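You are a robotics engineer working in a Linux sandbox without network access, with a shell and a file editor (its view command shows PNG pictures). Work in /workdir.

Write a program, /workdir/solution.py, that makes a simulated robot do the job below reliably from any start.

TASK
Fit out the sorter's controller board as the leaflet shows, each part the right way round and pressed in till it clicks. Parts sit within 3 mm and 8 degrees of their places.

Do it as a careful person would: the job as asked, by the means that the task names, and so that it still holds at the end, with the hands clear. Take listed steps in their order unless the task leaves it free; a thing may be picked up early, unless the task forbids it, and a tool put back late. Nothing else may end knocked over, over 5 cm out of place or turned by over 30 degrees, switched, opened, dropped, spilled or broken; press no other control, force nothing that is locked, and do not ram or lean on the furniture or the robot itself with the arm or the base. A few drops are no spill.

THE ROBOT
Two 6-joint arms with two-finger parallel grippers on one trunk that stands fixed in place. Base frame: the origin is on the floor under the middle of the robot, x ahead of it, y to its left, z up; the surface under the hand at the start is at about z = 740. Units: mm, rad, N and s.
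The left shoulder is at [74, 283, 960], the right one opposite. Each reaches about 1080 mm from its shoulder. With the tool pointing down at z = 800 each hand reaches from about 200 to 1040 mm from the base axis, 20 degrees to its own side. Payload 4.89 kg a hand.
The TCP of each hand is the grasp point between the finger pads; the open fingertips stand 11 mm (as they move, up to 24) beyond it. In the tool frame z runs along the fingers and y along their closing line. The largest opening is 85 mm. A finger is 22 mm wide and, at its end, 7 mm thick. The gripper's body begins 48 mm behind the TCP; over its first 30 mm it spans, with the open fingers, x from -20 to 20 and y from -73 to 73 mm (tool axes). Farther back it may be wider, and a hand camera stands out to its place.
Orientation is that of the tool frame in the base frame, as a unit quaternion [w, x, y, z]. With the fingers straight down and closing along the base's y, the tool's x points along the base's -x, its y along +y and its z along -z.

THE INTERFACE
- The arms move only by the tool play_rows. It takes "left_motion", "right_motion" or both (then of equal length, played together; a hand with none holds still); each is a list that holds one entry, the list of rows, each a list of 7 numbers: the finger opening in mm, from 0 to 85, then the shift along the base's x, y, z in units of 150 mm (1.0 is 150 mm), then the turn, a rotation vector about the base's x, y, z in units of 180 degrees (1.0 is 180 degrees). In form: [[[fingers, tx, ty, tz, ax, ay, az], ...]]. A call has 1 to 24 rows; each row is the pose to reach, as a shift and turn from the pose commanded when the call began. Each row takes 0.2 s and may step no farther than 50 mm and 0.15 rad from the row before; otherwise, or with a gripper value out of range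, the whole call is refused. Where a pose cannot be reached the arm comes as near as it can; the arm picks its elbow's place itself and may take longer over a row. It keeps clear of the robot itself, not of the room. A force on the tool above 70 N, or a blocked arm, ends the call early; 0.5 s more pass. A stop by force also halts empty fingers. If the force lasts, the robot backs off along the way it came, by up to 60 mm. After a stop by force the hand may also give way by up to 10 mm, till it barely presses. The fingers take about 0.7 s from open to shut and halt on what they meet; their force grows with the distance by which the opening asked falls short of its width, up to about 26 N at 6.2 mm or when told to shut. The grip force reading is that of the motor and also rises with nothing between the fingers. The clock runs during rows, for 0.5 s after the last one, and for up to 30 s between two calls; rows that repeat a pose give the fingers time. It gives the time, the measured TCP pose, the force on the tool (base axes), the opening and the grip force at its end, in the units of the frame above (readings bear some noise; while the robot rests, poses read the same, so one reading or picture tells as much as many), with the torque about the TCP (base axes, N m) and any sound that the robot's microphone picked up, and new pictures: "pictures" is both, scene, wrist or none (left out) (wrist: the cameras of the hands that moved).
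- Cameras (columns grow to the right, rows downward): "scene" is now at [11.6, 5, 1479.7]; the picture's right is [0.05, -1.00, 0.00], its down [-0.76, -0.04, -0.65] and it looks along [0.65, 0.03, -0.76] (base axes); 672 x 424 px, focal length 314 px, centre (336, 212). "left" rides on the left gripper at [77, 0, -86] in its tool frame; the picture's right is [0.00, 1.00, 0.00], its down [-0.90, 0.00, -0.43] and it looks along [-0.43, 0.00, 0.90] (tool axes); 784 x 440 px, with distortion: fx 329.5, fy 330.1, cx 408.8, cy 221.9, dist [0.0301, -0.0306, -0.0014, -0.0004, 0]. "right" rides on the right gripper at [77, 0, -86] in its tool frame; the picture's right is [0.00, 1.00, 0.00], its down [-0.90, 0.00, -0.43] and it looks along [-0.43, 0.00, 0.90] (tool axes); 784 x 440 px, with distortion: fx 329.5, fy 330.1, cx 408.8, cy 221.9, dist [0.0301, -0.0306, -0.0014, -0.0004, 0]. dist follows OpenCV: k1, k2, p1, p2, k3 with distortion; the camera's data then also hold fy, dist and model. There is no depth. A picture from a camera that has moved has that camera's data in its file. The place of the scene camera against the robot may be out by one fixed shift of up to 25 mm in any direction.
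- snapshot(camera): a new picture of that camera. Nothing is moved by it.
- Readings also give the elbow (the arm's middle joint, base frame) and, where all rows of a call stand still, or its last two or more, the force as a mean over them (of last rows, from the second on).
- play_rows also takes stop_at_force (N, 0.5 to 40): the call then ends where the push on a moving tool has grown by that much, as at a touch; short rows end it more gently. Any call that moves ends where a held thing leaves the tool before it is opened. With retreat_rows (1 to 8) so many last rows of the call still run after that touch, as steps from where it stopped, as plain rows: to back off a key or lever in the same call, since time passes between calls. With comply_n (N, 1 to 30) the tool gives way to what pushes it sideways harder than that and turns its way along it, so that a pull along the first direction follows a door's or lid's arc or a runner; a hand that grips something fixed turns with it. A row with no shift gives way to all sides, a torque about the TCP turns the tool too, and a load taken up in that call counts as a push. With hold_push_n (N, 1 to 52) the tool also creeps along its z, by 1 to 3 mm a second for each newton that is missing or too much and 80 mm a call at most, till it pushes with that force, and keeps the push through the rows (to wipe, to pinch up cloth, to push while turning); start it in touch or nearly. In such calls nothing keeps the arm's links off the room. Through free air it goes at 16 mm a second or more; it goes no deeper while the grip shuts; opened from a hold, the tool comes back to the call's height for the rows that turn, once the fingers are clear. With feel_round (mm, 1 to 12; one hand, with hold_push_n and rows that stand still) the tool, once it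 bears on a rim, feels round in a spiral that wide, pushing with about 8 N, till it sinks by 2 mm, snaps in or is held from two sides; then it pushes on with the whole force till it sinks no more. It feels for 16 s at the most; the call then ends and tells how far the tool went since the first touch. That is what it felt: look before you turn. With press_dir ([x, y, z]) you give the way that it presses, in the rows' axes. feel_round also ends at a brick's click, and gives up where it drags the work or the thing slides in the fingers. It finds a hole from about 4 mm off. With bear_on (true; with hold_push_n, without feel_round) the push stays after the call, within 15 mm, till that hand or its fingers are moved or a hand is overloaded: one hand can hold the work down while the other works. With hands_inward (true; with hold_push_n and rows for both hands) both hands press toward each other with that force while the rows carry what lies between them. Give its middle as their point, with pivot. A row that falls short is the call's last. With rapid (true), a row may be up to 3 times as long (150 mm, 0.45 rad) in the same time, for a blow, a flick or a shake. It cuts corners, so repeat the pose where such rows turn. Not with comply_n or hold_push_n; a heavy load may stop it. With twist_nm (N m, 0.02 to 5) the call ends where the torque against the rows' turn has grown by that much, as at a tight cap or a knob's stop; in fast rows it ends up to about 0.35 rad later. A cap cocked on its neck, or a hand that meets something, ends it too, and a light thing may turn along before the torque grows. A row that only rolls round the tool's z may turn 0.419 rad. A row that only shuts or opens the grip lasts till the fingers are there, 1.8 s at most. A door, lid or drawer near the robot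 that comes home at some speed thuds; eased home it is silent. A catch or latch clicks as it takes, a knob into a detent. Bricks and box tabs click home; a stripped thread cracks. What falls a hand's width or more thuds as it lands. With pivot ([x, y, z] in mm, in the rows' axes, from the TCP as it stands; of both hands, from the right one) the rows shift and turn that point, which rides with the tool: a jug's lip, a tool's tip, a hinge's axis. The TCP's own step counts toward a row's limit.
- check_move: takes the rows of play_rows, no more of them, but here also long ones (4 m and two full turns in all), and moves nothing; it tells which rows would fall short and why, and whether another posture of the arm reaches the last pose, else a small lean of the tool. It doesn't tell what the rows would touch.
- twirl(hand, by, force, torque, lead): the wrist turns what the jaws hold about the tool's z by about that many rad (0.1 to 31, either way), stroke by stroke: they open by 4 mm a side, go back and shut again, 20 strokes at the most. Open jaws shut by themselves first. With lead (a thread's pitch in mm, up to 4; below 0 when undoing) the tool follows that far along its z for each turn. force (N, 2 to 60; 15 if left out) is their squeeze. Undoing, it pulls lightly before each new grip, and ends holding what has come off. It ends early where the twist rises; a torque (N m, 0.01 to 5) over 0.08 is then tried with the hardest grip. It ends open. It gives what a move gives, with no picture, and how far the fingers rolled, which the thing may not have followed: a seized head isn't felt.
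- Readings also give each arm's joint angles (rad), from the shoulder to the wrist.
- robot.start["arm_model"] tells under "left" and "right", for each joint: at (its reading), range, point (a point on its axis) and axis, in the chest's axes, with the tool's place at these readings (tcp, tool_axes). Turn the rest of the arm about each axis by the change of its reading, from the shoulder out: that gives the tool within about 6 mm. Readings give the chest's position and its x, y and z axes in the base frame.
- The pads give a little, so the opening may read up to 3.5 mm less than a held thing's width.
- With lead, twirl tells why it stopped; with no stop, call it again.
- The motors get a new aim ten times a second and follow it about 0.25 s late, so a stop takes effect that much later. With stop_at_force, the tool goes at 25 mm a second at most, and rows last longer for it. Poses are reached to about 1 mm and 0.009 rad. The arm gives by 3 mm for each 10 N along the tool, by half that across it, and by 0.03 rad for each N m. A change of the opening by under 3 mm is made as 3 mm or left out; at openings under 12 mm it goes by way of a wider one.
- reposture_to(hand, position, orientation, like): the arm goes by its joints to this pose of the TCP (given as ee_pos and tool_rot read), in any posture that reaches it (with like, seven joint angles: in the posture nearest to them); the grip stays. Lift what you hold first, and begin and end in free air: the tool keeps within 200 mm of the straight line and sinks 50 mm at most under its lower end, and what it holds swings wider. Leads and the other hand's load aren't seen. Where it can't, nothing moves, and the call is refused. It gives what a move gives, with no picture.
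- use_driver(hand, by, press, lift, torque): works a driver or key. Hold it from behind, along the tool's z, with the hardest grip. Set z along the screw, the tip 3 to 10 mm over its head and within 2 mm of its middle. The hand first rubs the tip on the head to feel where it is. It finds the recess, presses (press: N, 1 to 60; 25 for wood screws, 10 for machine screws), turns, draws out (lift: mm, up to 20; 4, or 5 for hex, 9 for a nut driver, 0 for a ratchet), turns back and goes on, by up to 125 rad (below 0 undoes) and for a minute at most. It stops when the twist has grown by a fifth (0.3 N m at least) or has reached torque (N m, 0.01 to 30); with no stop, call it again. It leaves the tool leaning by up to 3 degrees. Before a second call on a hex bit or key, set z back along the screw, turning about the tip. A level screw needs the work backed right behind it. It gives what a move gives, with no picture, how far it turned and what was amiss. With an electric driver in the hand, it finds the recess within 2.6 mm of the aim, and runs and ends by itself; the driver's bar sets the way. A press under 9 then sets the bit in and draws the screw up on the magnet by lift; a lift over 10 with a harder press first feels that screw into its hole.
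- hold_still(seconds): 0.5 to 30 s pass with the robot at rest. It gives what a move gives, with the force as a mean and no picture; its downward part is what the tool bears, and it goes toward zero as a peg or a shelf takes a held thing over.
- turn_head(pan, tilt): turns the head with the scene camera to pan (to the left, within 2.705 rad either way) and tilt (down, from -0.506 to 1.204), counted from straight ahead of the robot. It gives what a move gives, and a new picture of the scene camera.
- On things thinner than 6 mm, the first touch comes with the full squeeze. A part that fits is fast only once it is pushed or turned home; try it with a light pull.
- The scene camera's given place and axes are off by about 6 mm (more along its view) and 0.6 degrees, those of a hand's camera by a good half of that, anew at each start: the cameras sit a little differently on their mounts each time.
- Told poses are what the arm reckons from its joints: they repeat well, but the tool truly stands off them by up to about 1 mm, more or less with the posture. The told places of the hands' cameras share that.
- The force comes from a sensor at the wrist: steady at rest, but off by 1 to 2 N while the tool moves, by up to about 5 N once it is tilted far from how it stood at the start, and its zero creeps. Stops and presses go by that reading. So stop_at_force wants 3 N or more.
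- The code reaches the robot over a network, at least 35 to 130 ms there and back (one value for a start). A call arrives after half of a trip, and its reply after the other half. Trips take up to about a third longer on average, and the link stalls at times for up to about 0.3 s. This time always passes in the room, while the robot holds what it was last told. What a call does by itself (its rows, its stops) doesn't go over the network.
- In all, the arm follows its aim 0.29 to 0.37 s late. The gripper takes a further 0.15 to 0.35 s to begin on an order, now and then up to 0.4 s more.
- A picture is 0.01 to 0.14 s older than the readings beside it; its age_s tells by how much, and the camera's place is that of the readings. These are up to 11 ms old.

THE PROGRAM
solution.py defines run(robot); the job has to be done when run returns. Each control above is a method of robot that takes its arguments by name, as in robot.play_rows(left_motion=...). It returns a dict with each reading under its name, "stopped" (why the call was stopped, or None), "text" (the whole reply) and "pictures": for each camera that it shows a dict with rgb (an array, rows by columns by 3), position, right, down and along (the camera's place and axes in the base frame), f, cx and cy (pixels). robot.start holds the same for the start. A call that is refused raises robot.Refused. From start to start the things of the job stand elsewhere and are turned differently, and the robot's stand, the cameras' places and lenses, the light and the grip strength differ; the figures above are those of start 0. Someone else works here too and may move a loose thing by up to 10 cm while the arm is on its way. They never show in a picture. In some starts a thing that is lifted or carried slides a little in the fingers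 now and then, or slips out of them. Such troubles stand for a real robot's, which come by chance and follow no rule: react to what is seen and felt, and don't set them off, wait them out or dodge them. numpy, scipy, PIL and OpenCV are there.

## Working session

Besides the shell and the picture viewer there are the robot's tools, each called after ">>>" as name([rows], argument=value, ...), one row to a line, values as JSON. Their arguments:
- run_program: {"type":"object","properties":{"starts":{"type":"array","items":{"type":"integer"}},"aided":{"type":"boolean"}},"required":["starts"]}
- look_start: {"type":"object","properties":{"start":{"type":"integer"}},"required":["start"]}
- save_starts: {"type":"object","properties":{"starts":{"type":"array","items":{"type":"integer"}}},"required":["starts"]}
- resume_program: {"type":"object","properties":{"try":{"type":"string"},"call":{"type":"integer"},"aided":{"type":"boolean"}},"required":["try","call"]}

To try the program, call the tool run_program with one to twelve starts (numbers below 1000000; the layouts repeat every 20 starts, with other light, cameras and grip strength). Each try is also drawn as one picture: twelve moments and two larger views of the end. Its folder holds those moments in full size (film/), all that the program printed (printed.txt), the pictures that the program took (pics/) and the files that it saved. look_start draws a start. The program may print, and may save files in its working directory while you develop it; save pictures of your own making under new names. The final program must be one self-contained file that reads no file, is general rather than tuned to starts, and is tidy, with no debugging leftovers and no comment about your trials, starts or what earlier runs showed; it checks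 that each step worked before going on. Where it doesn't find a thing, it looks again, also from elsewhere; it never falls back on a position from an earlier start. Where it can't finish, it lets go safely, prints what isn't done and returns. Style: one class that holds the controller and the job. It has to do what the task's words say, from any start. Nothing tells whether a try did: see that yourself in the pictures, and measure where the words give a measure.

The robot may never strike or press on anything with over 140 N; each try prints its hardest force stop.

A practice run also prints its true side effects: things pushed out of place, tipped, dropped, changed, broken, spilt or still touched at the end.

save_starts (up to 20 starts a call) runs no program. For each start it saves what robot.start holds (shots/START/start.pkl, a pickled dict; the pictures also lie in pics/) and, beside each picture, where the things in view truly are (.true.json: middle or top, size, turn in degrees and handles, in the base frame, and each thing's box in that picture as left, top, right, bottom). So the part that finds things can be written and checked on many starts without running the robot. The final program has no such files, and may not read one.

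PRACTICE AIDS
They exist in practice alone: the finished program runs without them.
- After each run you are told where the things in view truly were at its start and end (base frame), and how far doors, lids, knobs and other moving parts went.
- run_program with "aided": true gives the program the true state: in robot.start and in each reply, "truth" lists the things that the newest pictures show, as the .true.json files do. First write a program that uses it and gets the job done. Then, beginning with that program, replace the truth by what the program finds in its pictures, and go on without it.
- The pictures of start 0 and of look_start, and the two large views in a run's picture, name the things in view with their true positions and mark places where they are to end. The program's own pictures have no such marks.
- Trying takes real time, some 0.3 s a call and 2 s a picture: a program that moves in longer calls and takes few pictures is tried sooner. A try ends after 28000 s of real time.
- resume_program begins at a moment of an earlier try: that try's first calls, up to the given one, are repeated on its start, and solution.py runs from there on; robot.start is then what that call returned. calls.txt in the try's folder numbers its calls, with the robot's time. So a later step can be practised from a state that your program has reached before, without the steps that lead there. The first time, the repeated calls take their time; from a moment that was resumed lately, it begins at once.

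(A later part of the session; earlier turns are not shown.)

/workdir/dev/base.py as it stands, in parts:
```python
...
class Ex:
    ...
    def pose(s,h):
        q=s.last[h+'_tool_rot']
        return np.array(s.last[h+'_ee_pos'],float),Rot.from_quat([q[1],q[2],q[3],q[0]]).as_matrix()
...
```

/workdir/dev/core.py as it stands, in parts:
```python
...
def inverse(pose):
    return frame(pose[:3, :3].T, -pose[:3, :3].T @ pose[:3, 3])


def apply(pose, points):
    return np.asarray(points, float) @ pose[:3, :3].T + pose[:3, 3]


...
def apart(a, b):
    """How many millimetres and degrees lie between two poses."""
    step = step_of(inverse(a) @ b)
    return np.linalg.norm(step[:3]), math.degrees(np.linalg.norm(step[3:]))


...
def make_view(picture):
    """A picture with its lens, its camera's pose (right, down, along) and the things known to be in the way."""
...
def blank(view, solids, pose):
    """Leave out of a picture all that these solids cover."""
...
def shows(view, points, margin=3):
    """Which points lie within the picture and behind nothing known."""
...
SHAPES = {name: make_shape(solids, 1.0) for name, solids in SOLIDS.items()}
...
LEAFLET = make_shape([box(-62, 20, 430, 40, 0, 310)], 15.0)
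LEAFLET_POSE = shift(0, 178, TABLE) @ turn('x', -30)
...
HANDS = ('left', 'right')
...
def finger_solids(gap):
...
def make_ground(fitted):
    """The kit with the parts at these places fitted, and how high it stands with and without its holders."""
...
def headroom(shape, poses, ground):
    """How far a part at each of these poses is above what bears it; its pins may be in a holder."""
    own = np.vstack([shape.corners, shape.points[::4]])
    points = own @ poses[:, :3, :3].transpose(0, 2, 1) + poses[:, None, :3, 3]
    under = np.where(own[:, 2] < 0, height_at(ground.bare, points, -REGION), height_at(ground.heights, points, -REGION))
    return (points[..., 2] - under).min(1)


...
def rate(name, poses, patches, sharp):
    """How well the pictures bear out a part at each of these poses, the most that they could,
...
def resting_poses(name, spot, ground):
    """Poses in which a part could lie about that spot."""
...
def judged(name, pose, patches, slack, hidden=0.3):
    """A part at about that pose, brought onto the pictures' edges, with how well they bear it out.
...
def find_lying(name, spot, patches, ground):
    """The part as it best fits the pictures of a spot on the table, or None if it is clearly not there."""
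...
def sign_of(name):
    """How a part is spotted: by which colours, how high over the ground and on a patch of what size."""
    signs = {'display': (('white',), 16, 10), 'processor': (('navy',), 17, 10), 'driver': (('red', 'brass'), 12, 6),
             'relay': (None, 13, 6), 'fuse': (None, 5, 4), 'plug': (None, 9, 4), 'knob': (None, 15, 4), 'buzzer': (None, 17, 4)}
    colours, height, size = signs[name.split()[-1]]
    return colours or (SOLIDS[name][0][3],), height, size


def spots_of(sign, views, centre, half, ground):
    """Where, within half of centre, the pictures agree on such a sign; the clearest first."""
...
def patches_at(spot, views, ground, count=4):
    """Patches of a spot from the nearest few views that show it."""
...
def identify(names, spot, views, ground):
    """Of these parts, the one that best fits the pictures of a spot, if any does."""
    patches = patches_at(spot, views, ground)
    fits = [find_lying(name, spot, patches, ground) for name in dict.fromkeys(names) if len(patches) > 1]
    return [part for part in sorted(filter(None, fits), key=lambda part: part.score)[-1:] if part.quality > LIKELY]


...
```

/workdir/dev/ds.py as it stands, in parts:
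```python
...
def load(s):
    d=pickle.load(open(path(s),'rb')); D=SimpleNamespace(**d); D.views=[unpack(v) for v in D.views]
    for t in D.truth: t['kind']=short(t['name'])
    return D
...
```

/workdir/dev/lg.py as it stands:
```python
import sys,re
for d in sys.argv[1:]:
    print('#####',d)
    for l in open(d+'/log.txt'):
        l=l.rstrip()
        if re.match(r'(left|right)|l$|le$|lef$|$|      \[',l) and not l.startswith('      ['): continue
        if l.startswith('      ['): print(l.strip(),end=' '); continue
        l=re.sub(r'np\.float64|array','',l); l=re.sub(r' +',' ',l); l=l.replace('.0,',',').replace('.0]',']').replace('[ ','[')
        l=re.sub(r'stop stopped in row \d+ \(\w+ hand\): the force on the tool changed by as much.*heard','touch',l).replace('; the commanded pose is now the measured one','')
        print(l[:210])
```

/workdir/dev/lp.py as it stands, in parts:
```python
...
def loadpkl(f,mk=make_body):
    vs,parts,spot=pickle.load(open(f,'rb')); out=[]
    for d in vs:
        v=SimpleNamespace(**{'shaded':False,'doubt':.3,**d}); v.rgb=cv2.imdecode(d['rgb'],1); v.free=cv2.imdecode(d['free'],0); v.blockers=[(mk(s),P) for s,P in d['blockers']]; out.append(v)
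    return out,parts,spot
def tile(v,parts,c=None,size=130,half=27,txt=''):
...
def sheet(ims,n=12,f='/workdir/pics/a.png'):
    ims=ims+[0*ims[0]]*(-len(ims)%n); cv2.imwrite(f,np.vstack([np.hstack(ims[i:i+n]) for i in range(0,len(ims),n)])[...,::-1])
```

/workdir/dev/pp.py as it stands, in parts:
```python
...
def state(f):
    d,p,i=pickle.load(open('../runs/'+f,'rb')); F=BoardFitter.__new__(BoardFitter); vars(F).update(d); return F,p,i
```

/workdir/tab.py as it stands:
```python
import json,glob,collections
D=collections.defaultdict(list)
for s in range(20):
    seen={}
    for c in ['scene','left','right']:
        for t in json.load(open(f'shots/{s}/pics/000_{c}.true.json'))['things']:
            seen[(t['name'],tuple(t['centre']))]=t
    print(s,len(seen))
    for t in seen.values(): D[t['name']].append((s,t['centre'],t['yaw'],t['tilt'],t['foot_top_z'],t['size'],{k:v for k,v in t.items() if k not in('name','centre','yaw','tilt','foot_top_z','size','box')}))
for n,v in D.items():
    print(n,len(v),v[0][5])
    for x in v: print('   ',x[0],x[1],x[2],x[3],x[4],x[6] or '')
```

```bash
cd /workdir && cat dev/seg.py dev/pp.py dev/v1.py dev/lp.py dev/dbg.py dev/stress.py; grep -E "seated|review" runs/014_*/log.txt | cut -c1-200
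```

```text
import sys,subprocess,re
out=subprocess.run(['python','/workdir/dev/lg.py',f'/workdir/runs/{sys.argv[1]}'],capture_output=True,text=True).stdout
out=re.sub(r'np\.float32\((.*?)\)',r'\1',out)
segs=re.split(r'(?=== \d+ )',out); idx=sys.argv[2].split(','); a,b=(int(x) for x in sys.argv[3:5]) if len(sys.argv)>3 else (0,99)
for s in [s for s in segs if s.startswith('==') and s.split()[1] in idx][a:b]:
    s=re.sub(r' F \[.*?\]','',s); s=re.sub(r' touch None\n','',s); s=s.replace('-0.','0.').replace('0. ','0 ').replace('(','').replace(')','').replace("'",'')
    print(re.sub(r' +',' ',s),end='')
from q3 import *
def state(f):
    d,p,i=pickle.load(open('../runs/'+f,'rb')); F=BoardFitter.__new__(BoardFitter); vars(F).update(d); return F,p,i
from lp import *
ims=[]
for f in sys.argv[2:]:
    vs,parts,spot=loadpkl(f)
    for v in vs:
        ims.append(tile(v,parts,None if parts else spot,int(sys.argv[1]),txt=f.split('start')[1][:8])); ims.append(tile(v,[],middle_of(parts[0]) if parts else spot,int(sys.argv[1])))
sheet(ims,1400//int(sys.argv[1])//2*2)
from core import *
import glob,re,sys
def loadpkl(f,mk=make_body):
    vs,parts,spot=pickle.load(open(f,'rb')); out=[]
    for d in vs:
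        v=SimpleNamespace(**{'shaded':False,'doubt':.3,**d}); v.rgb=cv2.imdecode(d['rgb'],1); v.free=cv2.imdecode(d['free'],0); v.blockers=[(mk(s),P) for s,P in d['blockers']]; out.append(v)
    return out,parts,spot
def tile(v,parts,c=None,size=130,half=27,txt=''):
    c=middle_of(parts[0]) if c is None else c
    if parts and parts[0].name in('processor','display'): half*=1.5
    uv=project(v,np.array(c,float)); h=half*v.focal[0]/apply(inverse(v.pose),c)[2]
    M=np.array([[size/2/h,0,size/2-uv[0]*size/2/h],[0,size/2/h,size/2-uv[1]*size/2/h]])
    im=cv2.warpAffine(v.rgb,M,(size,size),flags=cv2.INTER_CUBIC); im=(255*(im/max(60,np.percentile(im,98))).clip(0,1)**.7).astype(np.uint8)
    for p in parts:
        sh=SHAPES[p.name]; i=visible(sh,apply(inverse(p.pose),v.pose[:3,3])); pts=apply(p.pose,sh.points[i]); pts=pts[shows(v,pts)]
        for u,w in np.round(project(v,pts)@M[:,:2].T+M[:,2]).astype(int):
            if 0<=u<size and 0<=w<size: im[w,u]=(255,255,0)
    cv2.putText(im,txt,(2,10),0,.38,(255,0,255)); return im
def sheet(ims,n=12,f='/workdir/pics/a.png'):
    ims=ims+[0*ims[0]]*(-len(ims)%n); cv2.imwrite(f,np.vstack([np.hstack(ims[i:i+n]) for i in range(0,len(ims),n)])[...,::-1])
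import pickle
np.set_printoptions(suppress=True,linewidth=200)
_N=[0]
def dbg(*a):
    with open('log.txt','a') as f: print(*a,file=f)
def show(tag,views,parts,spot=None):
    _N[0]+=1; ims=[]
    for v in views:
        c=middle_of(parts[0]) if parts else spot; half=40 if parts and parts[0].name in('processor','display') else 27; size=150
        uv=project(v,np.array(c,float)); h=half*v.focal[0]/apply(inverse(v.pose),c)[2]
        M=np.array([[size/2/h,0,size/2-uv[0]*size/2/h],[0,size/2/h,size/2-uv[1]*size/2/h]])
        im=cv2.warpAffine(v.rgb,M,(size,size),flags=cv2.INTER_CUBIC); im=(255*(im/max(60,np.percentile(im,98))).clip(0,1)**.7).astype(np.uint8)
        for p in parts:
            sh=SHAPES[p.name]; i=visible(sh,apply(inverse(p.pose),v.pose[:3,3])); pts=apply(p.pose,sh.points[i]); pts=pts[shows(v,pts)]
            for u,w in np.round(project(v,pts)@M[:,:2].T+M[:,2]).astype(int):
                if 0<=u<size and 0<=w<size: im[w,u]=(255,255,0)
        cv2.putText(im,f'{_N[0]} {tag}',(2,10),0,.38,(255,0,255)); ims.append(im)
    cv2.imwrite(f'd{_N[0]:03d}_{tag}.png',np.hstack(ims)[...,::-1]); dbg(f'      [{_N[0]}]')
    pickle.dump(([dict(vars(v),rgb=cv2.imencode('.png',v.rgb)[1],free=cv2.imencode('.png',v.free)[1],blockers=[(b.solids,P) for b,P in v.blockers]) for v in views],parts,spot),open(f'd{_N[0]:03d}_{tag}.pkl','wb'))
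_plan=BoardFitter.plan
def _logged_plan(self,part,index):
    T=[(np.linalg.norm(apply(inverse(self.kit['left']),t['centre'])-middle_of(part)),t) for t in self.reply.get('truth') or [] if 'centre' in t]
    if T:
        d,t=min(T,key=lambda x:x[0]); tilt=math.degrees(math.acos(np.clip(part.pose[2,2],-1,1)))
        if d>4 or abs(tilt-t.get('tilt',0))>12: dbg(f'  TRUTH {t["name"]} d {d:.1f} tilt {t.get("tilt",0)} mine {tilt:.0f}')
    dbg('  up',np.round(part.pose[2,:3],2))
    pickle.dump(({k:v for k,v in vars(self).items() if k not in('robot','reply')},part,index),open(f'p{_N[0]:03d}.pkl','wb'))
    return _plan(self,part,index)
BoardFitter.plan=_logged_plan
# practice harness: drops each part once on purpose, logs the truth
DROPS=[1]*17
_rng=[None]
_aim=BoardFitter.take_aim
def _take_aim(self,hand,index):
    if _rng[0] is None: _rng[0]=np.random.default_rng(int(abs(self.kit['left'][:3,3]).sum()*1000))
    r=_rng[0]
    if DROPS[index]>0:
        DROPS[index]-=1; held=self.held[hand]; self.part_company()
        goal=self.seat(index)@shift(0,0,r.uniform(30,60))@tool_of(held)
        if self.can_press(hand,index,held):
            if r.random()<.5:
                self.send(hand,goal); self.set_fingers(hand,min(85,held.width+10))
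            else:
                self.travel({OTHER[hand]:self.home(OTHER[hand])})
                rows=self.route(hand,goal); k=int(r.integers(1,max(2,len(rows)-3)))
                self.play({hand:rows[:k]}); self.gap[hand]=min(85,held.width+10); self.play({hand:rows[k:k+4]})
            self.let_go(hand,frame(None,self.reached(hand)[:3,3]*(1,1,0)))
            dbg('  DROP at',np.round(self.reached(hand)[:3,3]))
            raise GiveUp('dropped on purpose')
    return _aim(self,hand,index)
BoardFitter.take_aim=_take_aim
runs/014_start105/log.txt:  seated 0.83
runs/014_start105/log.txt:  seated 0.59
runs/014_start105/log.txt:  seated 0.67
runs/014_start105/log.txt:  review [(0, 0.87), (12, 0.49), (15, 0.82)]
runs/014_start105/log.txt:  review [(0, 0.87), (12, 0.49), (15, 0.81)]
runs/014_start113/log.txt:  seated 0.58
runs/014_start113/log.txt:  seated 0.63
runs/014_start113/log.txt:  review [(12, 0.48), (15, 0.81)]
runs/014_start113/log.txt:  review [(12, 0.49), (15, 0.8)]
runs/014_start119/log.txt:  seated 0.82
runs/014_start119/log.txt:  seated 0.50
runs/014_start119/log.txt:  seated 0.67
runs/014_start119/log.txt:  review [(0, 0.87), (12, 0.49), (15, 0.82)]
```

```bash
cd /workdir && python dev/seg.py 014_start113 0 | head -70
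```

```text
== 0 display t=40
 near [-205. 10 12.] [display, 0.88, [-205, 10, 12]]
[1] up [0 0.02 1. ]
 plan press left hold 3.6 gap 39 tips [0 0 2.5] [0 0 -1.] False
 pre 0.85 [0.6 0.2 0.7]
[2] down arrived True short 0.5 room 2.4
 grasp left width 28.8 / 29.0
 held left display q 0.65 moved [0.1 0 -1.2 0.5 0 180 ]
[3] DROP at [-22. 2. 93.]
 !! dropped on purpose
== 0 display t=105
 near [-22. 2. 2.] [display, 0.61, [-21, -49, 25]]
[4] wider [display, 0.61, [-21, -49, 25]]
 near [-21. -49. 25.] [buzzer, 0.39, [-18, -41, 30], knob, 0.26, [-28, -58, 27]]
[5] wider [display, 0.4, [-23, -45, 26]]
 near [-23. -45. 26.] [buzzer, 0.33, [-19, -41, 29], knob, 0.27, [-27, -56, 27]]
[6] near [-421. 52. 3.] [knob, 0.36, [-420, 90, 2], display, 0.27, [-424, 51, 1]]
[7] survey [display, 0.52, [-24, -56, 24], display, 0.46, [165, 202, 8], display, 0.39, [-392, 133, 7], display, 0.36, [-423, 52, 4], display, 0.32, [412, -54, 9], display, 0.32,
 near [-24. -56. 24.] [buzzer, 0.43, [-19, -41, 30]]
[8] near [165. 202. 8.] [display, 0.35, [158, 205, 3]]
[9] near [-392. 133. 7.] [driver, 0.69, [-329, 128, 10], display, 0.26, [-393, 133, 5], display, 0.25, [-432, 167, 2]]
[10] near [-423. 52. 4.] [knob, 0.35, [-419, 87, 2], display, 0.28, [-424, 51, 2]]
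[11] survey [display, 0.49, [-24, -45, 26], display, 0.38, [-393, 134, 6], display, 0.37, [-486, 132, 9], display, 0.37, [-423, 52, 4], display, 0.34, [160, 203, 10], display, 0.3
 near [-24. -45. 26.] [knob, 0.32, [-24, -56, 35], buzzer, 0.31, [-18, -40, 30]]
[12] near [-393. 134. 6.] [yellow fuse, 0.45, [-335, 127, 11], buzzer, 0.33, [-430, 137, 1], display, 0.26, [-393, 133, 5]]
[13] near [-486. 132. 9.] [knob, 0.45, [-468, 127, 5], knob, 0.29, [-511, 154, 3], knob, 0.27, [-455, 116, 5]]
[14] near [-423. 52. 4.] [knob, 0.36, [-420, 91, 2], display, 0.29, [-423, 51, 1]]
[15] !! no display was found
== 0 display t=367
 near [160 203. 10.] [knob, 0.71, [162, 200, 2]]
[16] near [412. -55. 9.] [red fuse, 0.83, [381, -95, -4], knob, 0.37, [414, -50, 3], display, 0.25, [418, -4, 7]]
[17] near [-496. 214. 7.] [display, 0.34, [-533, 214, 2], knob, 0.31, [-487, 155, 3], buzzer, 0.29, [-510, 231, 2]]
[18] TRUTH blue relay d 269.9 tilt 90 mine 175
 up [0.01 0.09 -1. ]
 plan hand over left hold 3.2 gap 35 tips [1.9 0.2 0.5] [0.27 0 0.96] 3.6, [4. , 0 , 15.2]
 pre 0.34 [0 0.4 0.2]
[19] down arrived True short 0.2 room 6.1
 grasp left width 0.0 / 24.5
 !! the fingers did not get the display as planned
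== 0 display t=410
 near [502. -72. 8.] [buzzer, 0.63, [558, -19, 2], short plug, 0.51, [561, -97, -0], buzzer, 0.42, [556, -54, 1]]
[20] near [413. 106. 8.] [driver, 0.67, [380, 131, 3], display, 0.36, [415, 73, 2]]
[21] TRUTH red driver board d 68.0 tilt 113 mine 174
 up [0.02 0.1 -1. ]
 plan hand over right hold 3.4 gap 35 tips [-1.5 0 1.5] [0.28 0 0.96] 3.5, [4. , 0 , 16.8]
 pre 0.39 [0.4 0.1 0.1]
[22] down arrived True short 0.4 room 1.7
 grasp right width 0.0 / 24.8
 !! the fingers did not get the display as planned
== 0 display t=443
 near [415. 73. 2.] [driver, 0.7, [380, 131, 3], yellow fuse, 0.35, [456, 55, 5], yellow fuse, 0.34, [408, 58, 4], knob, 0.27, [422, 102, 3]]
[23] near [418. -4. 7.] [yellow fuse, 0.59, [462, 51, 4], knob, 0.34, [417, 26, 4], knob, 0.33, [413, -51, 3]]
[24] near [-533. 214. 2.] [knob, 0.45, [-475, 219, 5], buzzer, 0.32, [-504, 234, 2], display, 0.3, [-532, 214, 2], knob, 0.26, [-522, 179, 3]]
[25] !! no display was found
== 0 display t=473
 !! no display was found
== 0 display t=473
 !! no display was found
== 0 display t=473
 !! no display was found
== 0 display t=473
 !! no display was found
== 0 display t=473
 !! no display was found
== 0 display t=473
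 !! no display was found
== 0 display t=473
 !! no display was found
== 0 display t=473
 !! no display was found
```

```bash
cd /workdir/dev && export OMP_NUM_THREADS=1 && python v1.py 230 ../runs/014_start113/d004_loc.pkl ../runs/014_start113/d005_loc.pkl ../runs/014_start113/d008_loc.pkl
```

```text
(no output)
```

View /workdir/pics/a.png

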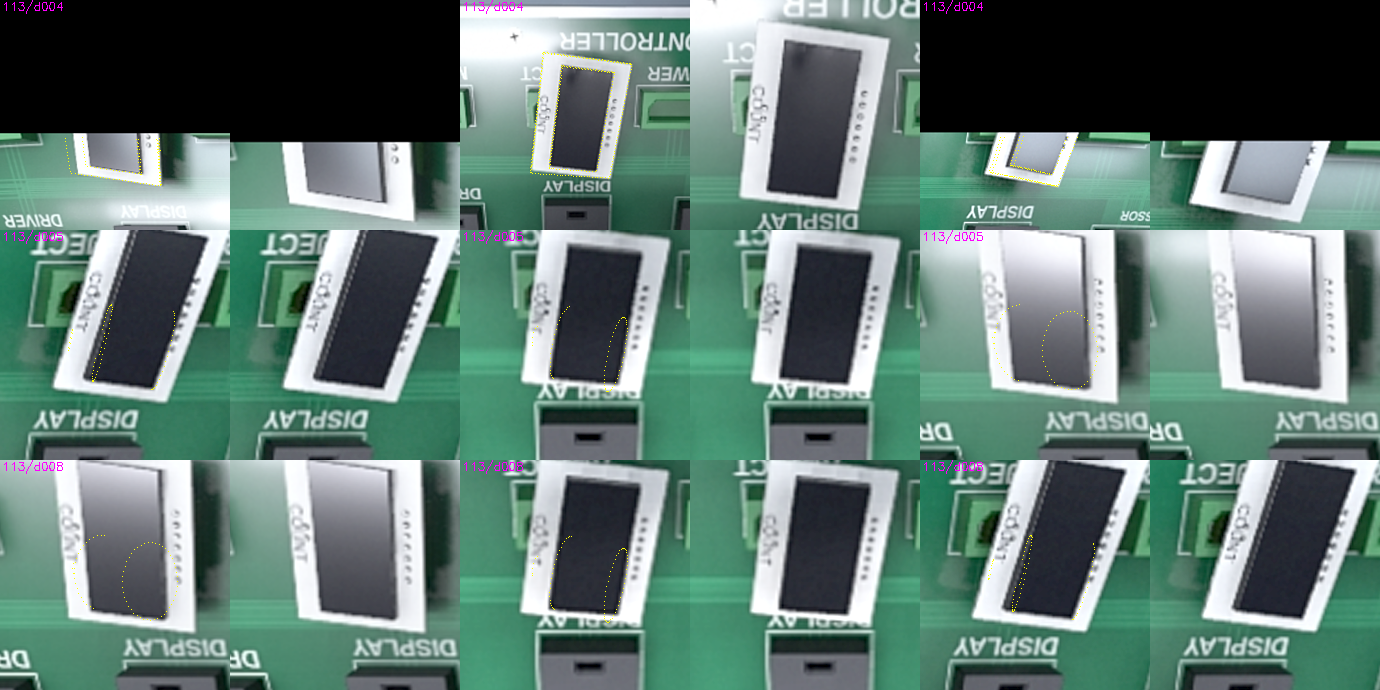

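```bash
cd /workdir/dev && export OMP_NUM_THREADS=1 && cat > t1.py <<'E'
from lp import *
import time
vs,parts,spot=loadpkl('../runs/014_start113/d005_loc.pkl')
v4,p4,_=loadpkl('../runs/014_start113/d004_loc.pkl')
print(np.round(p4[0].pose,2),spot)
g=make_ground([])
patches=patches_at(spot,vs,g)
print(len(patches))
p=find_lying('display',spot,patches,g); print(p and (p.quality,p.score,np.round(p.pose,2)))
j=judged('display',p4[0].pose,patches,np.repeat([1.,.05],3)); print(j.quality,j.score,np.round(j.pose,2),headroom(SHAPES['display'],j.pose[None],g))
print(rate('display',j.pose[None],patches,True),rate('display',j.pose[None],patches,False))
seeds=resting_poses('display',spot,g); s,m,_=rate('display',seeds,patches[:3],False); print(s.max(),m.mean())
for i in np.argsort(-s)[:5]: print(s[i],np.round(seeds[i,:3,3]),np.round(seeds[i,2,:3],2),apart(seeds[i],j.pose))
d=[apart(x,j.pose) for x in seeds]; 
for i in np.argsort([a+b/4 for a,b in d])[:5]: print(s[i],np.round(seeds[i,:3,3]),d[i])
E
python t1.py
```

```text
[[  0.15  -0.97  -0.2  -21.  ]
 [  0.99   0.13   0.08 -49.39]
 [ -0.05  -0.21   0.98  23.44]
 [  0.     0.     0.     1.  ]] [-21.34779187 -49.25704842  25.15216245]
3
None
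0.8124565699781041 1414.1544 [[  0.14  -0.98  -0.14 -21.55]
 [  0.99   0.14   0.03 -49.04]
 [ -0.01  -0.14   0.99  21.7 ]
 [  0.     0.     0.     1.  ]] [-5.4872587]
(array([3912.8123], dtype=float32), array([4559.283], dtype=float32), array([4588.139], dtype=float32)) (array([3817.5483], dtype=float32), array([4559.283], dtype=float32), array([4588.139], dtype=float32))
2148.9658 3972.95
2148.9658 [-21. -49.  29.] [0. 0. 1.] (np.float64(6.907403465356222), 172.0396943956326)
2137.9375 [-21. -49.  29.] [0. 0. 1.] (np.float64(6.907403465356222), 11.312183016554503)
2054.3613 [-21. -49.  29.] [0. 0. 1.] (np.float64(6.907403465356222), 10.657964346529125)
2046.3269 [-21. -49.  29.] [0. 0. 1.] (np.float64(6.907403465356222), 172.99712098223344)
1875.8691 [-21. -54.  29.] [0. 0. 1.] (np.float64(8.650602449623431), 172.99712098223344)
2054.3613 [-21. -49.  29.] (np.float64(6.907403465356222), 10.657964346529125)
2137.9375 [-21. -49.  29.] (np.float64(6.907403465356222), 11.312183016554503)
867.723 [-21. -44.  29.] (np.float64(8.40187613125779), 10.657964346529125)
1478.3121 [-26. -49.  29.] (np.float64(8.408547262681935), 10.657964346529125)
945.2854 [-21. -44.  29.] (np.float64(8.40187613125779), 11.312183016554503)
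```

```bash
cd /workdir && python dev/seg.py 014_start119 9 0 9 | head -70; echo ======; python dev/seg.py 014_start107 0 | head -60
```

```text
== 9 red fuse t=220
 near [407. -5. -5.] [red fuse, 0.77, [407, -5, -5], yellow fuse, 0.45, [416, 15, 4], yellow fuse, 0.43, [434, 14, 5], yellow fuse, 0.3, [394, 48, 3]]
[14] up [0 1. 0.05]
 plan shove right hold 0.0 gap 0 tips [16. 0.3 -21.2] [0 -1. 0.05] False
 pre 0.09 [0 0 0.]
[15] !! the red fuse has moved
== 9 red fuse t=238
 near [407. -5. -5.] [red fuse, 0.77, [408, -5, -5], yellow fuse, 0.44, [433, 14, 4], knob, 0.34, [416, 27, 4], knob, 0.28, [425, 3, 2]]
[16] up [0 1. 0.06]
 plan shove right hold 0.0 gap 0 tips [16. 0.3 -21.2] [0 -1. 0.06] False
 pre 0.09 [0 0.1 0 ]
[17] !! the red fuse has moved
== 9 red fuse t=256
 near [408. -5. -5.] [red fuse, 0.77, [407, -5, -5], yellow fuse, 0.44, [413, 15, 4], yellow fuse, 0.44, [433, 14, 5], yellow fuse, 0.31, [394, 47, 3], knob, 0.3, [424, 3, 2]]
[18] up [0 1. 0.06]
 plan shove right hold 0.0 gap 0 tips [16. 0.1 -21.2] [0 -1. 0.06] False
 pre 0.08 [0 0.1 0 ]
[19] !! the red fuse has moved
== 9 red fuse t=271
 near [407. -5. -5.] [red fuse, 0.78, [408, -5, -5], yellow fuse, 0.43, [420, 15, 4], yellow fuse, 0.31, [395, 49, 3]]
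[20] up [0 1. 0.07]
 plan shove right hold 0.0 gap 0 tips [-3. -3. 30.4] [0 -1. 0.07] False
 pre 0.80 [0.3 0 0.2]
[21] shove touch [0.3 0.1 -1.7] [0.2, 0.6, 0.5]
 shoved [7.9 4. 0.3] [8. 4.1 0 ] [0.1, 0.4, 0.2]
== 9 red fuse t=294
 near [412. -2. -6.] [red fuse, 0.77, [412, -3, -5], yellow fuse, 0.55, [452, 53, 4], yellow fuse, 0.43, [431, 15, 4], knob, 0.43, [415, 28, 4]]
[22] up [0 1. 0.04]
 plan shove right hold 0.0 gap 0 tips [-12. -2.4 27.3] [0 -1. 0.04] False
 pre 0.69 [0.1 0 0.1]
[23] shove touch [0.2 0.2 -1.5] [0.3, 0.4, 0.7]
 shoved [9.2 0.1 0.6] [9. 0.4 0 ] [0.6, 0.3, 0.3]
== 9 red fuse t=314
 near [417. -3. -6.] [red fuse, 0.78, [415, -3, -5], yellow fuse, 0.54, [447, 53, 3], yellow fuse, 0.45, [402, 53, 4], knob, 0.39, [414, 28, 3], yellow fuse, 0.35, [446, 12, 4]]
[24] up [0.01 1. 0.07]
 plan shove right hold 0.0 gap 0 tips [-18.4 -2.8 24.8] [0.01 -1. 0.07] False
 pre 0.71 [0.2 0.3 0.2]
[25] shove touch [0.2 0 -1.7] [0.6, 0.4, 0.3]
 shoved [8.6 -3.2 0.3] [8.3 -3.5 0 ] [0.8, 0.2, 0.4]
== 9 red fuse t=334
 near [420 -5. -6.] [red fuse, 0.78, [417, -4, -6], yellow fuse, 0.44, [432, 14, 4], knob, 0.38, [416, 27, 4], yellow fuse, 0.3, [396, 49, 3]]
[26] up [0 1. 0.07]
 plan shove right hold 0.0 gap 0 tips [3. 0.6 -23.5] [0 -1. 0.07] False
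 pre 0.16 [0 0 0.]
[27] !! the red fuse has moved
== 9 red fuse t=348
 near [417. -4. -6.] [red fuse, 0.78, [418, -4, -5], yellow fuse, 0.45, [430, 15, 4], knob, 0.42, [415, 28, 3]]
[28] up [0.01 1. 0.07]
 plan shove right hold 0.0 gap 0 tips [-6.7 -3.3 31.5] [0.01 -1. 0.07] False
 pre 0.20 [0.2 0 0.1]
[29] !! the red fuse has moved
== 9 red fuse t=364
 near [418. -4. -5.] [red fuse, 0.77, [417, -4, -5], knob, 0.44, [416, 27, 4], yellow fuse, 0.4, [429, 14, 4]]
[30] survey [red fuse, 0.73, [418, -4, -5]]
 near [418. -4. -5.] [red fuse, 0.78, [418, -4, -5], yellow fuse, 0.43, [431, 15, 4], yellow fuse, 0.42, [457, 13, 4], knob, 0.4, [414, 27, 4]]
[31] up [0.01 1. 0.05]
 plan shove right hold 0.0 gap 0 tips [3. 0 -23.5] [0.01 -1. 0.05] False
 pre 0.04 [0.1 0.2 0 ]
[32] !! the red fuse has moved
======
== 0 display t=40
 near [-205. 10 12.] [display, 0.9, [-205, 10, 12]]
[1] up [0 0.01 1. ]
 plan press left hold 3.6 gap 39 tips [0 0 2.5] [0 0 -1.] False
 pre 0.84 [0.6 0.1 0.5]
[2] down arrived True short 0.1 room 2.4
 grasp left width 28.8 / 29.0
 held left display q 0.62 moved [0.5 0 -1. 0 -1.2 0 ]
[3] DROP at [-20 -102. 105.]
 !! dropped on purpose
== 0 display t=106
 near [-20 -102. 2.] [long plug, 0.34, [-65, -58, 34]]
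[4] wider []
 near [-422. 52. 3.] [knob, 0.36, [-420, 91, 2], display, 0.3, [-421, 52, 1]]
[5] near [-392. 132. 7.] [display, 0.28, [-430, 168, 1], display, 0.28, [-393, 133, 5], display, 0.25, [-419, 119, 8]]
[6] survey [display, 0.38, [-393, 134, 7], display, 0.37, [-422, 53, 4], display, 0.35, [-494, 217, 8], display, 0.32, [-437, 178, 10], display, 0.32, [194, 197, 10], display, 0.3, [-474, 10
 near [-393. 134. 7.] [buzzer, 0.34, [-430, 138, 1], display, 0.27, [-414, 124, 1], display, 0.27, [-393, 133, 5], display, 0.27, [-430, 168, 1]]
[7] near [-422. 53. 4.] [knob, 0.36, [-419, 90, 2], display, 0.3, [-422, 52, 1]]
[8] near [-494. 217. 8.] [display, 0.33, [-533, 214, 2]]
[9] survey [display, 0.38, [-423, 53, 4], display, 0.37, [-394, 135, 6], display, 0.37, [-486, 133, 8], display, 0.33, [-494, 216, 8], display, 0.32, [189, 305, 7], display, 0.31, [-476, 103
 near [-423. 53. 4.] [knob, 0.37, [-420, 91, 2], display, 0.3, [-422, 52, 1]]
[10] near [-394. 135. 6.] [buzzer, 0.31, [-429, 138, 1], display, 0.28, [-393, 133, 5], display, 0.26, [-419, 119, 7], display, 0.26, [-432, 169, 1]]
[11] near [-486. 133. 8.] [knob, 0.49, [-468, 128, 6], knob, 0.3, [-513, 154, 3], knob, 0.29, [-527, 206, 5]]
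[12] near [-494. 216. 8.] [display, 0.33, [-533, 214, 2], buzzer, 0.33, [-512, 231, 2], knob, 0.25, [-484, 169, 5]]
[13] TRUTH orange relay d 263.6 tilt 90 mine 176
 up [0.02 0.07 -1. ]
 plan hand over left hold 3.4 gap 35 tips [-1.5 0 1.5] [0.28 0 0.96] 3.5, [4. , 0 , 16.8]
 pre 0.36 [0 0.1 0 ]
[14] down arrived True short 0.6 room 1.7
 stop stopped in row 2 left hand: the held thing left the tool heard None
 grasp left width 0.0 / 24.8
 !! the fingers did not get the display as planned
== 0 display t=358
 !! a place to look at is out of reach
== 0 display t=362
 near [191. 199. 10.] [display, 0.41, [167, 191, 3]]
[15] TRUTH short terminal plug d 73.8 tilt 90 mine 176
 up [0.06 0.01 -1. ]
 plan hand over right hold 2.7 gap 17 tips [0 -5.9 2.9] [0 0.25 0.97] 3.5, [0 , 4.5, 1.8]
 short {right: [3.1, 0.4]} clock: 373.7
 pre 0.00 [0 0.5 0 ]
[16] !! the display has moved
== 0 display t=375
 near [167. 191. 3.] [display, 0.39, [145, 185, 4]]
[17] TRUTH short terminal plug d 52.8 tilt 90 mine 171
 up [0.09 0.13 0.99]
```

```bash
cd /workdir && ls runs/014_start107 | head -80; ls runs/014_start107/pics | wc -l; python tab.py 2>/dev/null | sed -n 1,3p; cat dev/q3.py | head -30
```

```text
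calls.txt
d001_loc.pkl
d001_loc.png
d002_pre.pkl
d002_pre.png
d003_held.pkl
d003_held.png
d004_loc.pkl
d004_loc.png
d005_loc.pkl
d005_loc.png
d006_loc.pkl
d006_loc.png
d007_loc.pkl
d007_loc.png
d008_loc.pkl
d008_loc.png
d009_loc.pkl
d009_loc.png
d010_loc.pkl
d010_loc.png
d011_loc.pkl
d011_loc.png
d012_loc.pkl
d012_loc.png
d013_loc.pkl
d013_loc.png
d014_pre.pkl
d014_pre.png
d015_loc.pkl
d015_loc.png
d016_pre.pkl
d016_pre.png
d017_loc.pkl
d017_loc.png
film
film.png
log.txt
p001.pkl
p013.pkl
p015.pkl
p017.pkl
pics
printed.txt
solution.py
204
0 16
1 16
2 16
from q2 import *
def draw(f,p,pl,txt=''):
    c=middle_of(p); T=f.terrain(c,p); k=2
    im=cv2.resize(cv2.cvtColor(np.clip((T.narrow+8)*4+60,0,255).astype(np.uint8),cv2.COLOR_GRAY2RGB),None,fx=k,fy=k,interpolation=cv2.INTER_NEAREST)
    def poly(sol,P,col):
        for s in sol: cv2.polylines(im,[cv2.convexHull(np.round((apply(P,corners_of(s))[:,:2]-T.origin+.5)*k).astype(np.int32))],True,col)
    poly(SOLIDS[p.name],p.pose,(255,0,255))
    if pl:
        g=pl.grip; fs=finger_solids(g.gap); P=pl.pose@g.tips@shift(0,0,-tip_depth(g.gap)); poly(fs[::4],P,(255,255,0))
        if pl.way=='shove': poly(fs[::4],shift(*pl.slide)@P,(255,0,0))
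    im=im[::-1][40:-42,40:-42].copy(); cv2.putText(im,txt+' '+(pl.way if pl else 'NONE'),(2,12),0,.45,(0,255,0)); return im
if __name__=='__main__':
  from lp import sheet
  ims=[]
  for s in map(int,sys.argv[1:]):
    A,_,P,K=pickle.load(open(f'oldA/A{s}.pkl','rb')); f=mk(K); f.loose=distinct(P); G=make_ground([])
    for p in f.loose:
        k=-headroom(SHAPES[p.name],p.pose[None],G)[0]; p.sunk=k; p.pose=shift(0,0,k*(0<k<2.5))@p.pose
    for i,(n,_,_) in enumerate(PLACES):
        c=[p for p in f.loose if p.name==n]
        if c:
            p=c[0]; t0=time.time()
            if 'fuse' in n:
                try: pl=f.plan(p,i)
                except GiveUp as e: pl=None
                if pl and pl.way=='shove': print([(round(g.hold,1),np.round(g.tips[:3,1]).tolist(),round(g.room,1),round(g.gap)) for g in picking_grips(n,p.pose,f.terrain(middle_of(p),p))[:2]])
                if pl and pl.way=='hand over' and s<4: print(s,n,desc(pl))
                if not pl or pl.way in('shove','lay down'): print(s,n,'%.1f'%p.sunk,pl and desc(pl),'%.1fs'%(time.time()-t0)); ims.append(draw(f,p,pl,str(s)))
            f.loose=[q for q in f.loose if q is not p]
        f.done.add(i)
```

```bash
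cd /workdir/dev && export OMP_NUM_THREADS=1 && cat > t2.py <<'E'
from pp import *
f,p,i=state('014_start107/p013.pkl')
print(np.round(f.kit['left'],2)); print(apply(inverse(f.kit['left']),[492,-105,753]))
E
python t2.py; ls ../runs/014_start107/film; ls ../runs/014_start107/pics | sed -n 20,80p | tr '\n' ' '
```

```text
[[  0.     1.    -0.   644.85]
 [ -1.     0.     0.   -40.56]
 [  0.     0.     1.   747.7 ]
 [  0.     0.     0.     1.  ]]
[  64.35639421 -152.8812377     5.35666466]
00_0s.png
01_15s.png
02_40s.png
03_79s.png
04_92s.png
05_111s.png
06_147s.png
07_182s.png
08_236s.png
09_266s.png
10_350s.png
11_383s.png
005_left.png 005_right.json 005_right.png 007_left.json 007_left.png 007_right.json 007_right.png 008_left.json 008_left.png 008_right.json 008_right.png 010_left.json 010_left.png 010_right.json 010_right.png 011_left.json 011_left.png 011_right.json 011_right.png 013_left.json 013_left.png 013_right.json 013_right.png 014_left.json 014_left.png 014_right.json 014_right.png 018_left.json 018_left.png 019_left.json 019_left.png 020_left.json 020_left.png 022_left.json 022_left.png 030_left.json 030_left.png 030_right.json 030_right.png 036_left.json 036_left.png 037_left.json 037_left.png 039_left.json 039_left.png 040_left.json 040_left.png 042_left.json 042_left.png 043_left.json 043_left.png 044_left.json 044_left.png 046_left.json 046_left.png 047_left.json 047_left.png 048_left.json 048_left.png 050_left.json 050_left.png 
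```

```bash
cd /workdir/dev && export OMP_NUM_THREADS=1 && cat ../runs/014_start107/pics/050_left.json; echo; sed -n 30,80p ../runs/014_start107/calls.txt | cut -c1-110
```

```text
{"position": [588.2, 199.1, 1008.6], "right": [-0.7679, 0.6406, -0.005], "down": [0.5799, 0.6984, 0.4195], "along": [0.2722, 0.3192, -0.9078], "f": 329.5, "cx": 408.8, "cy": 221.9, "fy": 330.1, "dist": [0.0301, -0.0306, -0.0014, -0.0004, 0], "model": "radial", "age_s": 0.119}
30 141.6 s play_rows
31 147.2 s play_rows
32 149.2 s play_rows
33 151.1 s play_rows
34 161.7 s play_rows
35 164.0 s play_rows
36 166.4 s play_rows
37 168.7 s play_rows
38 171.0 s play_rows
39 172.8 s play_rows
40 174.9 s play_rows
41 177.4 s play_rows
42 179.8 s play_rows
43 182.1 s play_rows
44 184.5 s play_rows
45 187.0 s play_rows
46 188.7 s play_rows
47 190.8 s play_rows
48 223.9 s play_rows
49 225.8 s play_rows
50 227.8 s play_rows
51 232.6 s play_rows
52 234.5 s play_rows
53 236.4 s play_rows
54 241.2 s play_rows
55 243.1 s play_rows
56 245.0 s play_rows
57 250.6 s play_rows
58 252.9 s play_rows
59 255.2 s play_rows
60 257.5 s play_rows
61 259.8 s play_rows
62 261.6 s play_rows
63 263.7 s play_rows
64 266.2 s play_rows
65 268.5 s play_rows
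66 270.8 s play_rows
67 273.2 s play_rows
68 275.5 s play_rows
69 277.2 s play_rows
70 279.3 s play_rows
71 312.0 s play_rows
72 314.0 s play_rows
73 315.9 s play_rows
74 320.8 s play_rows
75 322.8 s play_rows
76 324.7 s play_rows
77 330.6 s play_rows
78 332.6 s play_rows
79 334.5 s play_rows
80 339.0 s play_rows
```

```bash
cd /workdir/dev && export OMP_NUM_THREADS=1 && cat > lv.py <<'E'
from pp import *
from lp import *
import json
def picviews(run,f,a,b):
    out=[]
    for p in sorted(glob.glob(f'../runs/{run}/pics/*.json')):
        n,h=p.split('/')[-1][:-5].split('_')
        if a<=int(n)<=b and h in HANDS:
            d=json.load(open(p)); d['rgb']=cv2.imread(p[:-5]+'.png')[...,::-1]; v=make_view(d); v.hand=h; v.tint=f.tint[h]; v.n=int(n)
            v.pose=inverse(f.kit[h])@v.pose@inverse(f.told_mount[h])@f.mount[h]
            blank(v,finger_solids(85),v.pose@inverse(f.mount[h])); blank(v,LEAFLET.solids,LEAFLET_POSE); out.append(v)
    return out
E
cat > t2.py <<'E'
from lv import *
f,p,i=state('014_start107/p013.pkl')
vs=picviews('014_start107',f,34,47); c=np.array([64,-153,5.])
print([(v.n,bool(shows(v,c[None])[0])) for v in vs])
sheet([tile(v,[],c,230,45,str(v.n)) for v in vs if shows(v,c[None])[0]],6)
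g=make_ground([])
print(np.round(spots_of(sign_of('display'),vs,np.array([0,-40]),(500,350),g))[:40].tolist())
for q in identify(['display'],c,vs,g): print(q.quality,np.round(q.pose,2))
E
python t2.py
```

```text
[(36, False), (37, True), (39, False), (40, False), (42, False), (43, False), (44, False), (46, False), (47, False)]
[[-422.0, 52.0, 8.0], [-392.0, 134.0, 8.0], [196.0, -98.0, 16.0], [376.0, 94.0, 8.0], [290.0, 4.0, 16.0], [238.0, -66.0, 16.0], [180.0, -68.0, 16.0], [-422.0, 176.0, 8.0], [-260.0, -112.0, 14.0], [-472.0, 128.0, 8.0], [-60.0, 36.0, 31.0], [-58.0, -84.0, 21.0], [20.0, 36.0, 31.0], [104.0, 0.0, 31.0], [86.0, -58.0, 31.0], [-364.0, 266.0, 8.0], [80.0, -84.0, 21.0], [-462.0, 250.0, 8.0], [304.0, 72.0, 16.0], [-316.0, 18.0, 16.0], [18.0, -2.0, 32.0], [162.0, 94.0, 16.0], [-336.0, -38.0, 12.0], [-126.0, 48.0, 27.0], [-56.0, 0.0, 30.0], [70.0, -152.0, 8.0]]
```

View /workdir/pics/a.png

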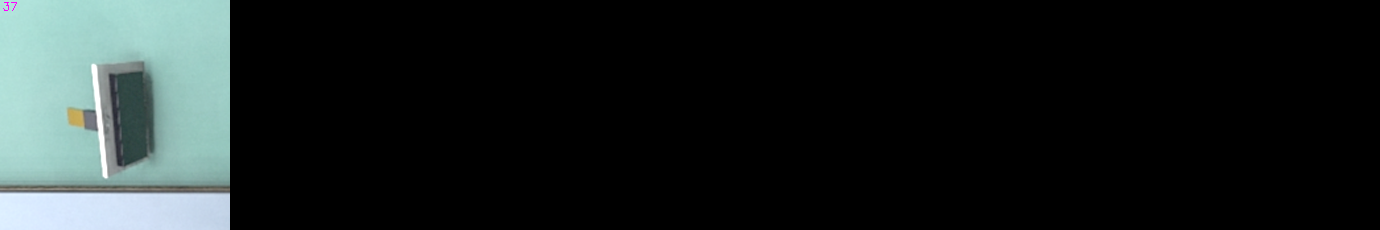

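```bash
cd /workdir/dev && export OMP_NUM_THREADS=1 && cat > t2.py <<'E'
from lv import *
f,p,i=state('014_start107/p013.pkl')
vs=picviews('014_start107',f,30,100); c=np.array([64,-153,5.])
for v in vs: print(v.n,v.hand,np.round(v.pose[:3,3]),np.round(v.pose[:3,2],2),bool(shows(v,c[None])[0]))
E
python t2.py
```

```text
30 left [ -80. -273.  153.] [ 0.64  0.44 -0.63] True
30 right [ 162. -193.  125.] [-0.94  0.   -0.34] True
36 left [-100. -125.  178.] [-0.    0.43 -0.91] False
37 left [ -20. -185.  178.] [-0.    0.43 -0.91] True
39 left [  60. -124.  179.] [ 0.    0.43 -0.91] False
40 left [-341.   29.  179.] [ 0.    0.42 -0.91] False
42 left [-422.  -30.  180.] [ 0.    0.43 -0.9 ] False
43 left [-501.   30.  179.] [ 0.    0.43 -0.9 ] False
44 left [-472.  110.  184.] [ 0.    0.42 -0.91] False
46 left [-391.   50.  184.] [-0.    0.42 -0.91] False
47 left [-312.  110.  184.] [ 0.    0.42 -0.91] False
48 left [-330. -323.  262.] [ 0.    0.42 -0.91] False
50 left [-236.  -59.  263.] [-0.32  0.27 -0.91] False
51 left [-330.   27.  263.] [-0.    0.42 -0.91] False
52 left [-344.  -59.  263.] [ 0.32  0.28 -0.9 ] True
53 left [-69.   7. 263.] [-0.    0.42 -0.91] False
55 left [ -60. -153.  263.] [ 0.    0.42 -0.91] True
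56 left [ -89. -383.  263.] [-0.    0.43 -0.9 ] False
57 left [-440. -306.  287.] [-0.    0.43 -0.9 ] False
57 right [ 330. -323.  262.] [-0.    0.42 -0.91] True
58 right [237. -58. 262.] [ 0.32  0.28 -0.91] False
59 right [330.  28. 263.] [ 0.    0.42 -0.91] False
61 right [344. -60. 263.] [-0.32  0.27 -0.91] True
62 right [ 69.   8. 263.] [-0.    0.42 -0.91] False
63 right [  61. -153.  263.] [-0.    0.42 -0.91] True
64 right [  90. -382.  263.] [-0.    0.42 -0.91] True
65 left [-473.  112.  184.] [ 0.    0.42 -0.91] False
65 right [ 360. -305.  285.] [ 0.    0.43 -0.9 ] True
67 left [-393.   52.  184.] [ 0.    0.42 -0.91] False
68 left [-312.  111.  184.] [ 0.    0.42 -0.91] False
69 left [-342.   30.  180.] [ 0.    0.42 -0.91] False
70 left [-422.  -30.  180.] [ 0.    0.42 -0.91] False
71 left [-501.   30.  181.] [-0.    0.42 -0.91] False
73 left [-574.  195.  184.] [-0.    0.42 -0.91] False
74 left [-494.  134.  185.] [-0.    0.42 -0.91] False
75 left [-414.  195.  184.] [ 0.    0.42 -0.91] False
76 left [-330. -323.  263.] [-0.    0.42 -0.91] False
78 left [-236.  -58.  262.] [-0.32  0.27 -0.91] False
79 left [-330.   27.  263.] [ 0.    0.42 -0.91] False
80 left [-344.  -58.  263.] [ 0.32  0.27 -0.91] True
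81 left [-69.   7. 263.] [-0.    0.42 -0.91] False
82 left [ -60. -153.  263.] [-0.    0.42 -0.91] True
83 left [ -90. -382.  263.] [ 0.    0.42 -0.91] False
84 left [-440. -306.  288.] [ 0.    0.43 -0.9 ] False
84 right [ 330. -322.  263.] [ 0.    0.42 -0.91] True
86 right [236. -58. 263.] [ 0.33  0.27 -0.9 ] False
87 right [330.  28. 263.] [ 0.    0.42 -0.91] False
88 right [343. -61. 263.] [-0.32  0.27 -0.91] True
89 right [ 70.   8. 262.] [-0.    0.42 -0.91] False
90 right [  60. -152.  263.] [-0.    0.42 -0.91] True
91 right [  90. -382.  263.] [-0.    0.42 -0.91] True
92 left [-502.   30.  180.] [-0.    0.42 -0.91] False
92 right [ 361. -304.  285.] [-0.01  0.43 -0.9 ] True
94 left [-422.  -30.  181.] [-0.    0.43 -0.91] False
95 left [-342.   30.  181.] [-0.    0.42 -0.91] False
96 left [-314.  112.  183.] [-0.    0.42 -0.91] False
97 left [-394.   53.  183.] [-0.    0.42 -0.91] False
98 left [-474.  113.  183.] [-0.    0.42 -0.91] False
99 left [-405.  111.  184.] [-0.    0.42 -0.91] False
```

```bash
cd /workdir/dev && export OMP_NUM_THREADS=1 && cat > t2.py <<'E'
from lv import *
f,p,i=state('014_start107/p013.pkl')
vs=[v for v in picviews('014_start107',f,48,64) if not(v.n==57 and v.hand=='left')]; c=np.array([64,-153,5.])
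sheet([tile(v,[],c,230,45,str(v.n)) for v in vs if shows(v,c[None])[0]],6)
g=make_ground([])
print(np.round(spots_of(sign_of('display'),vs,np.array([0,-40]),(500,350),g))[:60].tolist())
for q in identify(['display'],c,vs,g): print(q.quality,np.round(q.pose,2))
E
python t2.py
```

```text
[[-388.0, 136.0, 8.0], [192.0, 186.0, 8.0], [-420.0, 56.0, 8.0], [-436.0, 180.0, 8.0], [196.0, -98.0, 16.0], [400.0, -8.0, 8.0], [400.0, -42.0, 8.0], [-484.0, 210.0, 8.0], [-470.0, 86.0, 8.0], [398.0, -80.0, 8.0], [398.0, 70.0, 8.0], [194.0, 296.0, 8.0], [400.0, -104.0, 8.0], [386.0, -374.0, 8.0], [398.0, 102.0, 8.0], [212.0, 10.0, 16.0], [396.0, -338.0, 8.0], [396.0, -166.0, 8.0], [6.0, 6.0, 29.0], [-276.0, -112.0, 14.0], [396.0, -266.0, 8.0], [396.0, 150.0, 8.0], [-310.0, -112.0, 14.0], [396.0, -240.0, 8.0], [-474.0, 130.0, 8.0], [48.0, 10.0, 30.0], [396.0, 222.0, 8.0], [-52.0, 6.0, 29.0], [90.0, -56.0, 32.0], [398.0, 34.0, 8.0], [-94.0, -82.0, 23.0], [-50.0, -82.0, 23.0], [102.0, -18.0, 29.0], [-248.0, 22.0, 16.0], [396.0, 298.0, 8.0], [76.0, -18.0, 30.0], [280.0, 294.0, 8.0]]
0.5424090183014008 [[   0.14   -0.19   -0.97   67.34]
 [   0.99    0.01    0.14 -153.5 ]
 [  -0.02   -0.98    0.19    5.3 ]
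 [   0.      0.      0.      1.  ]]
```

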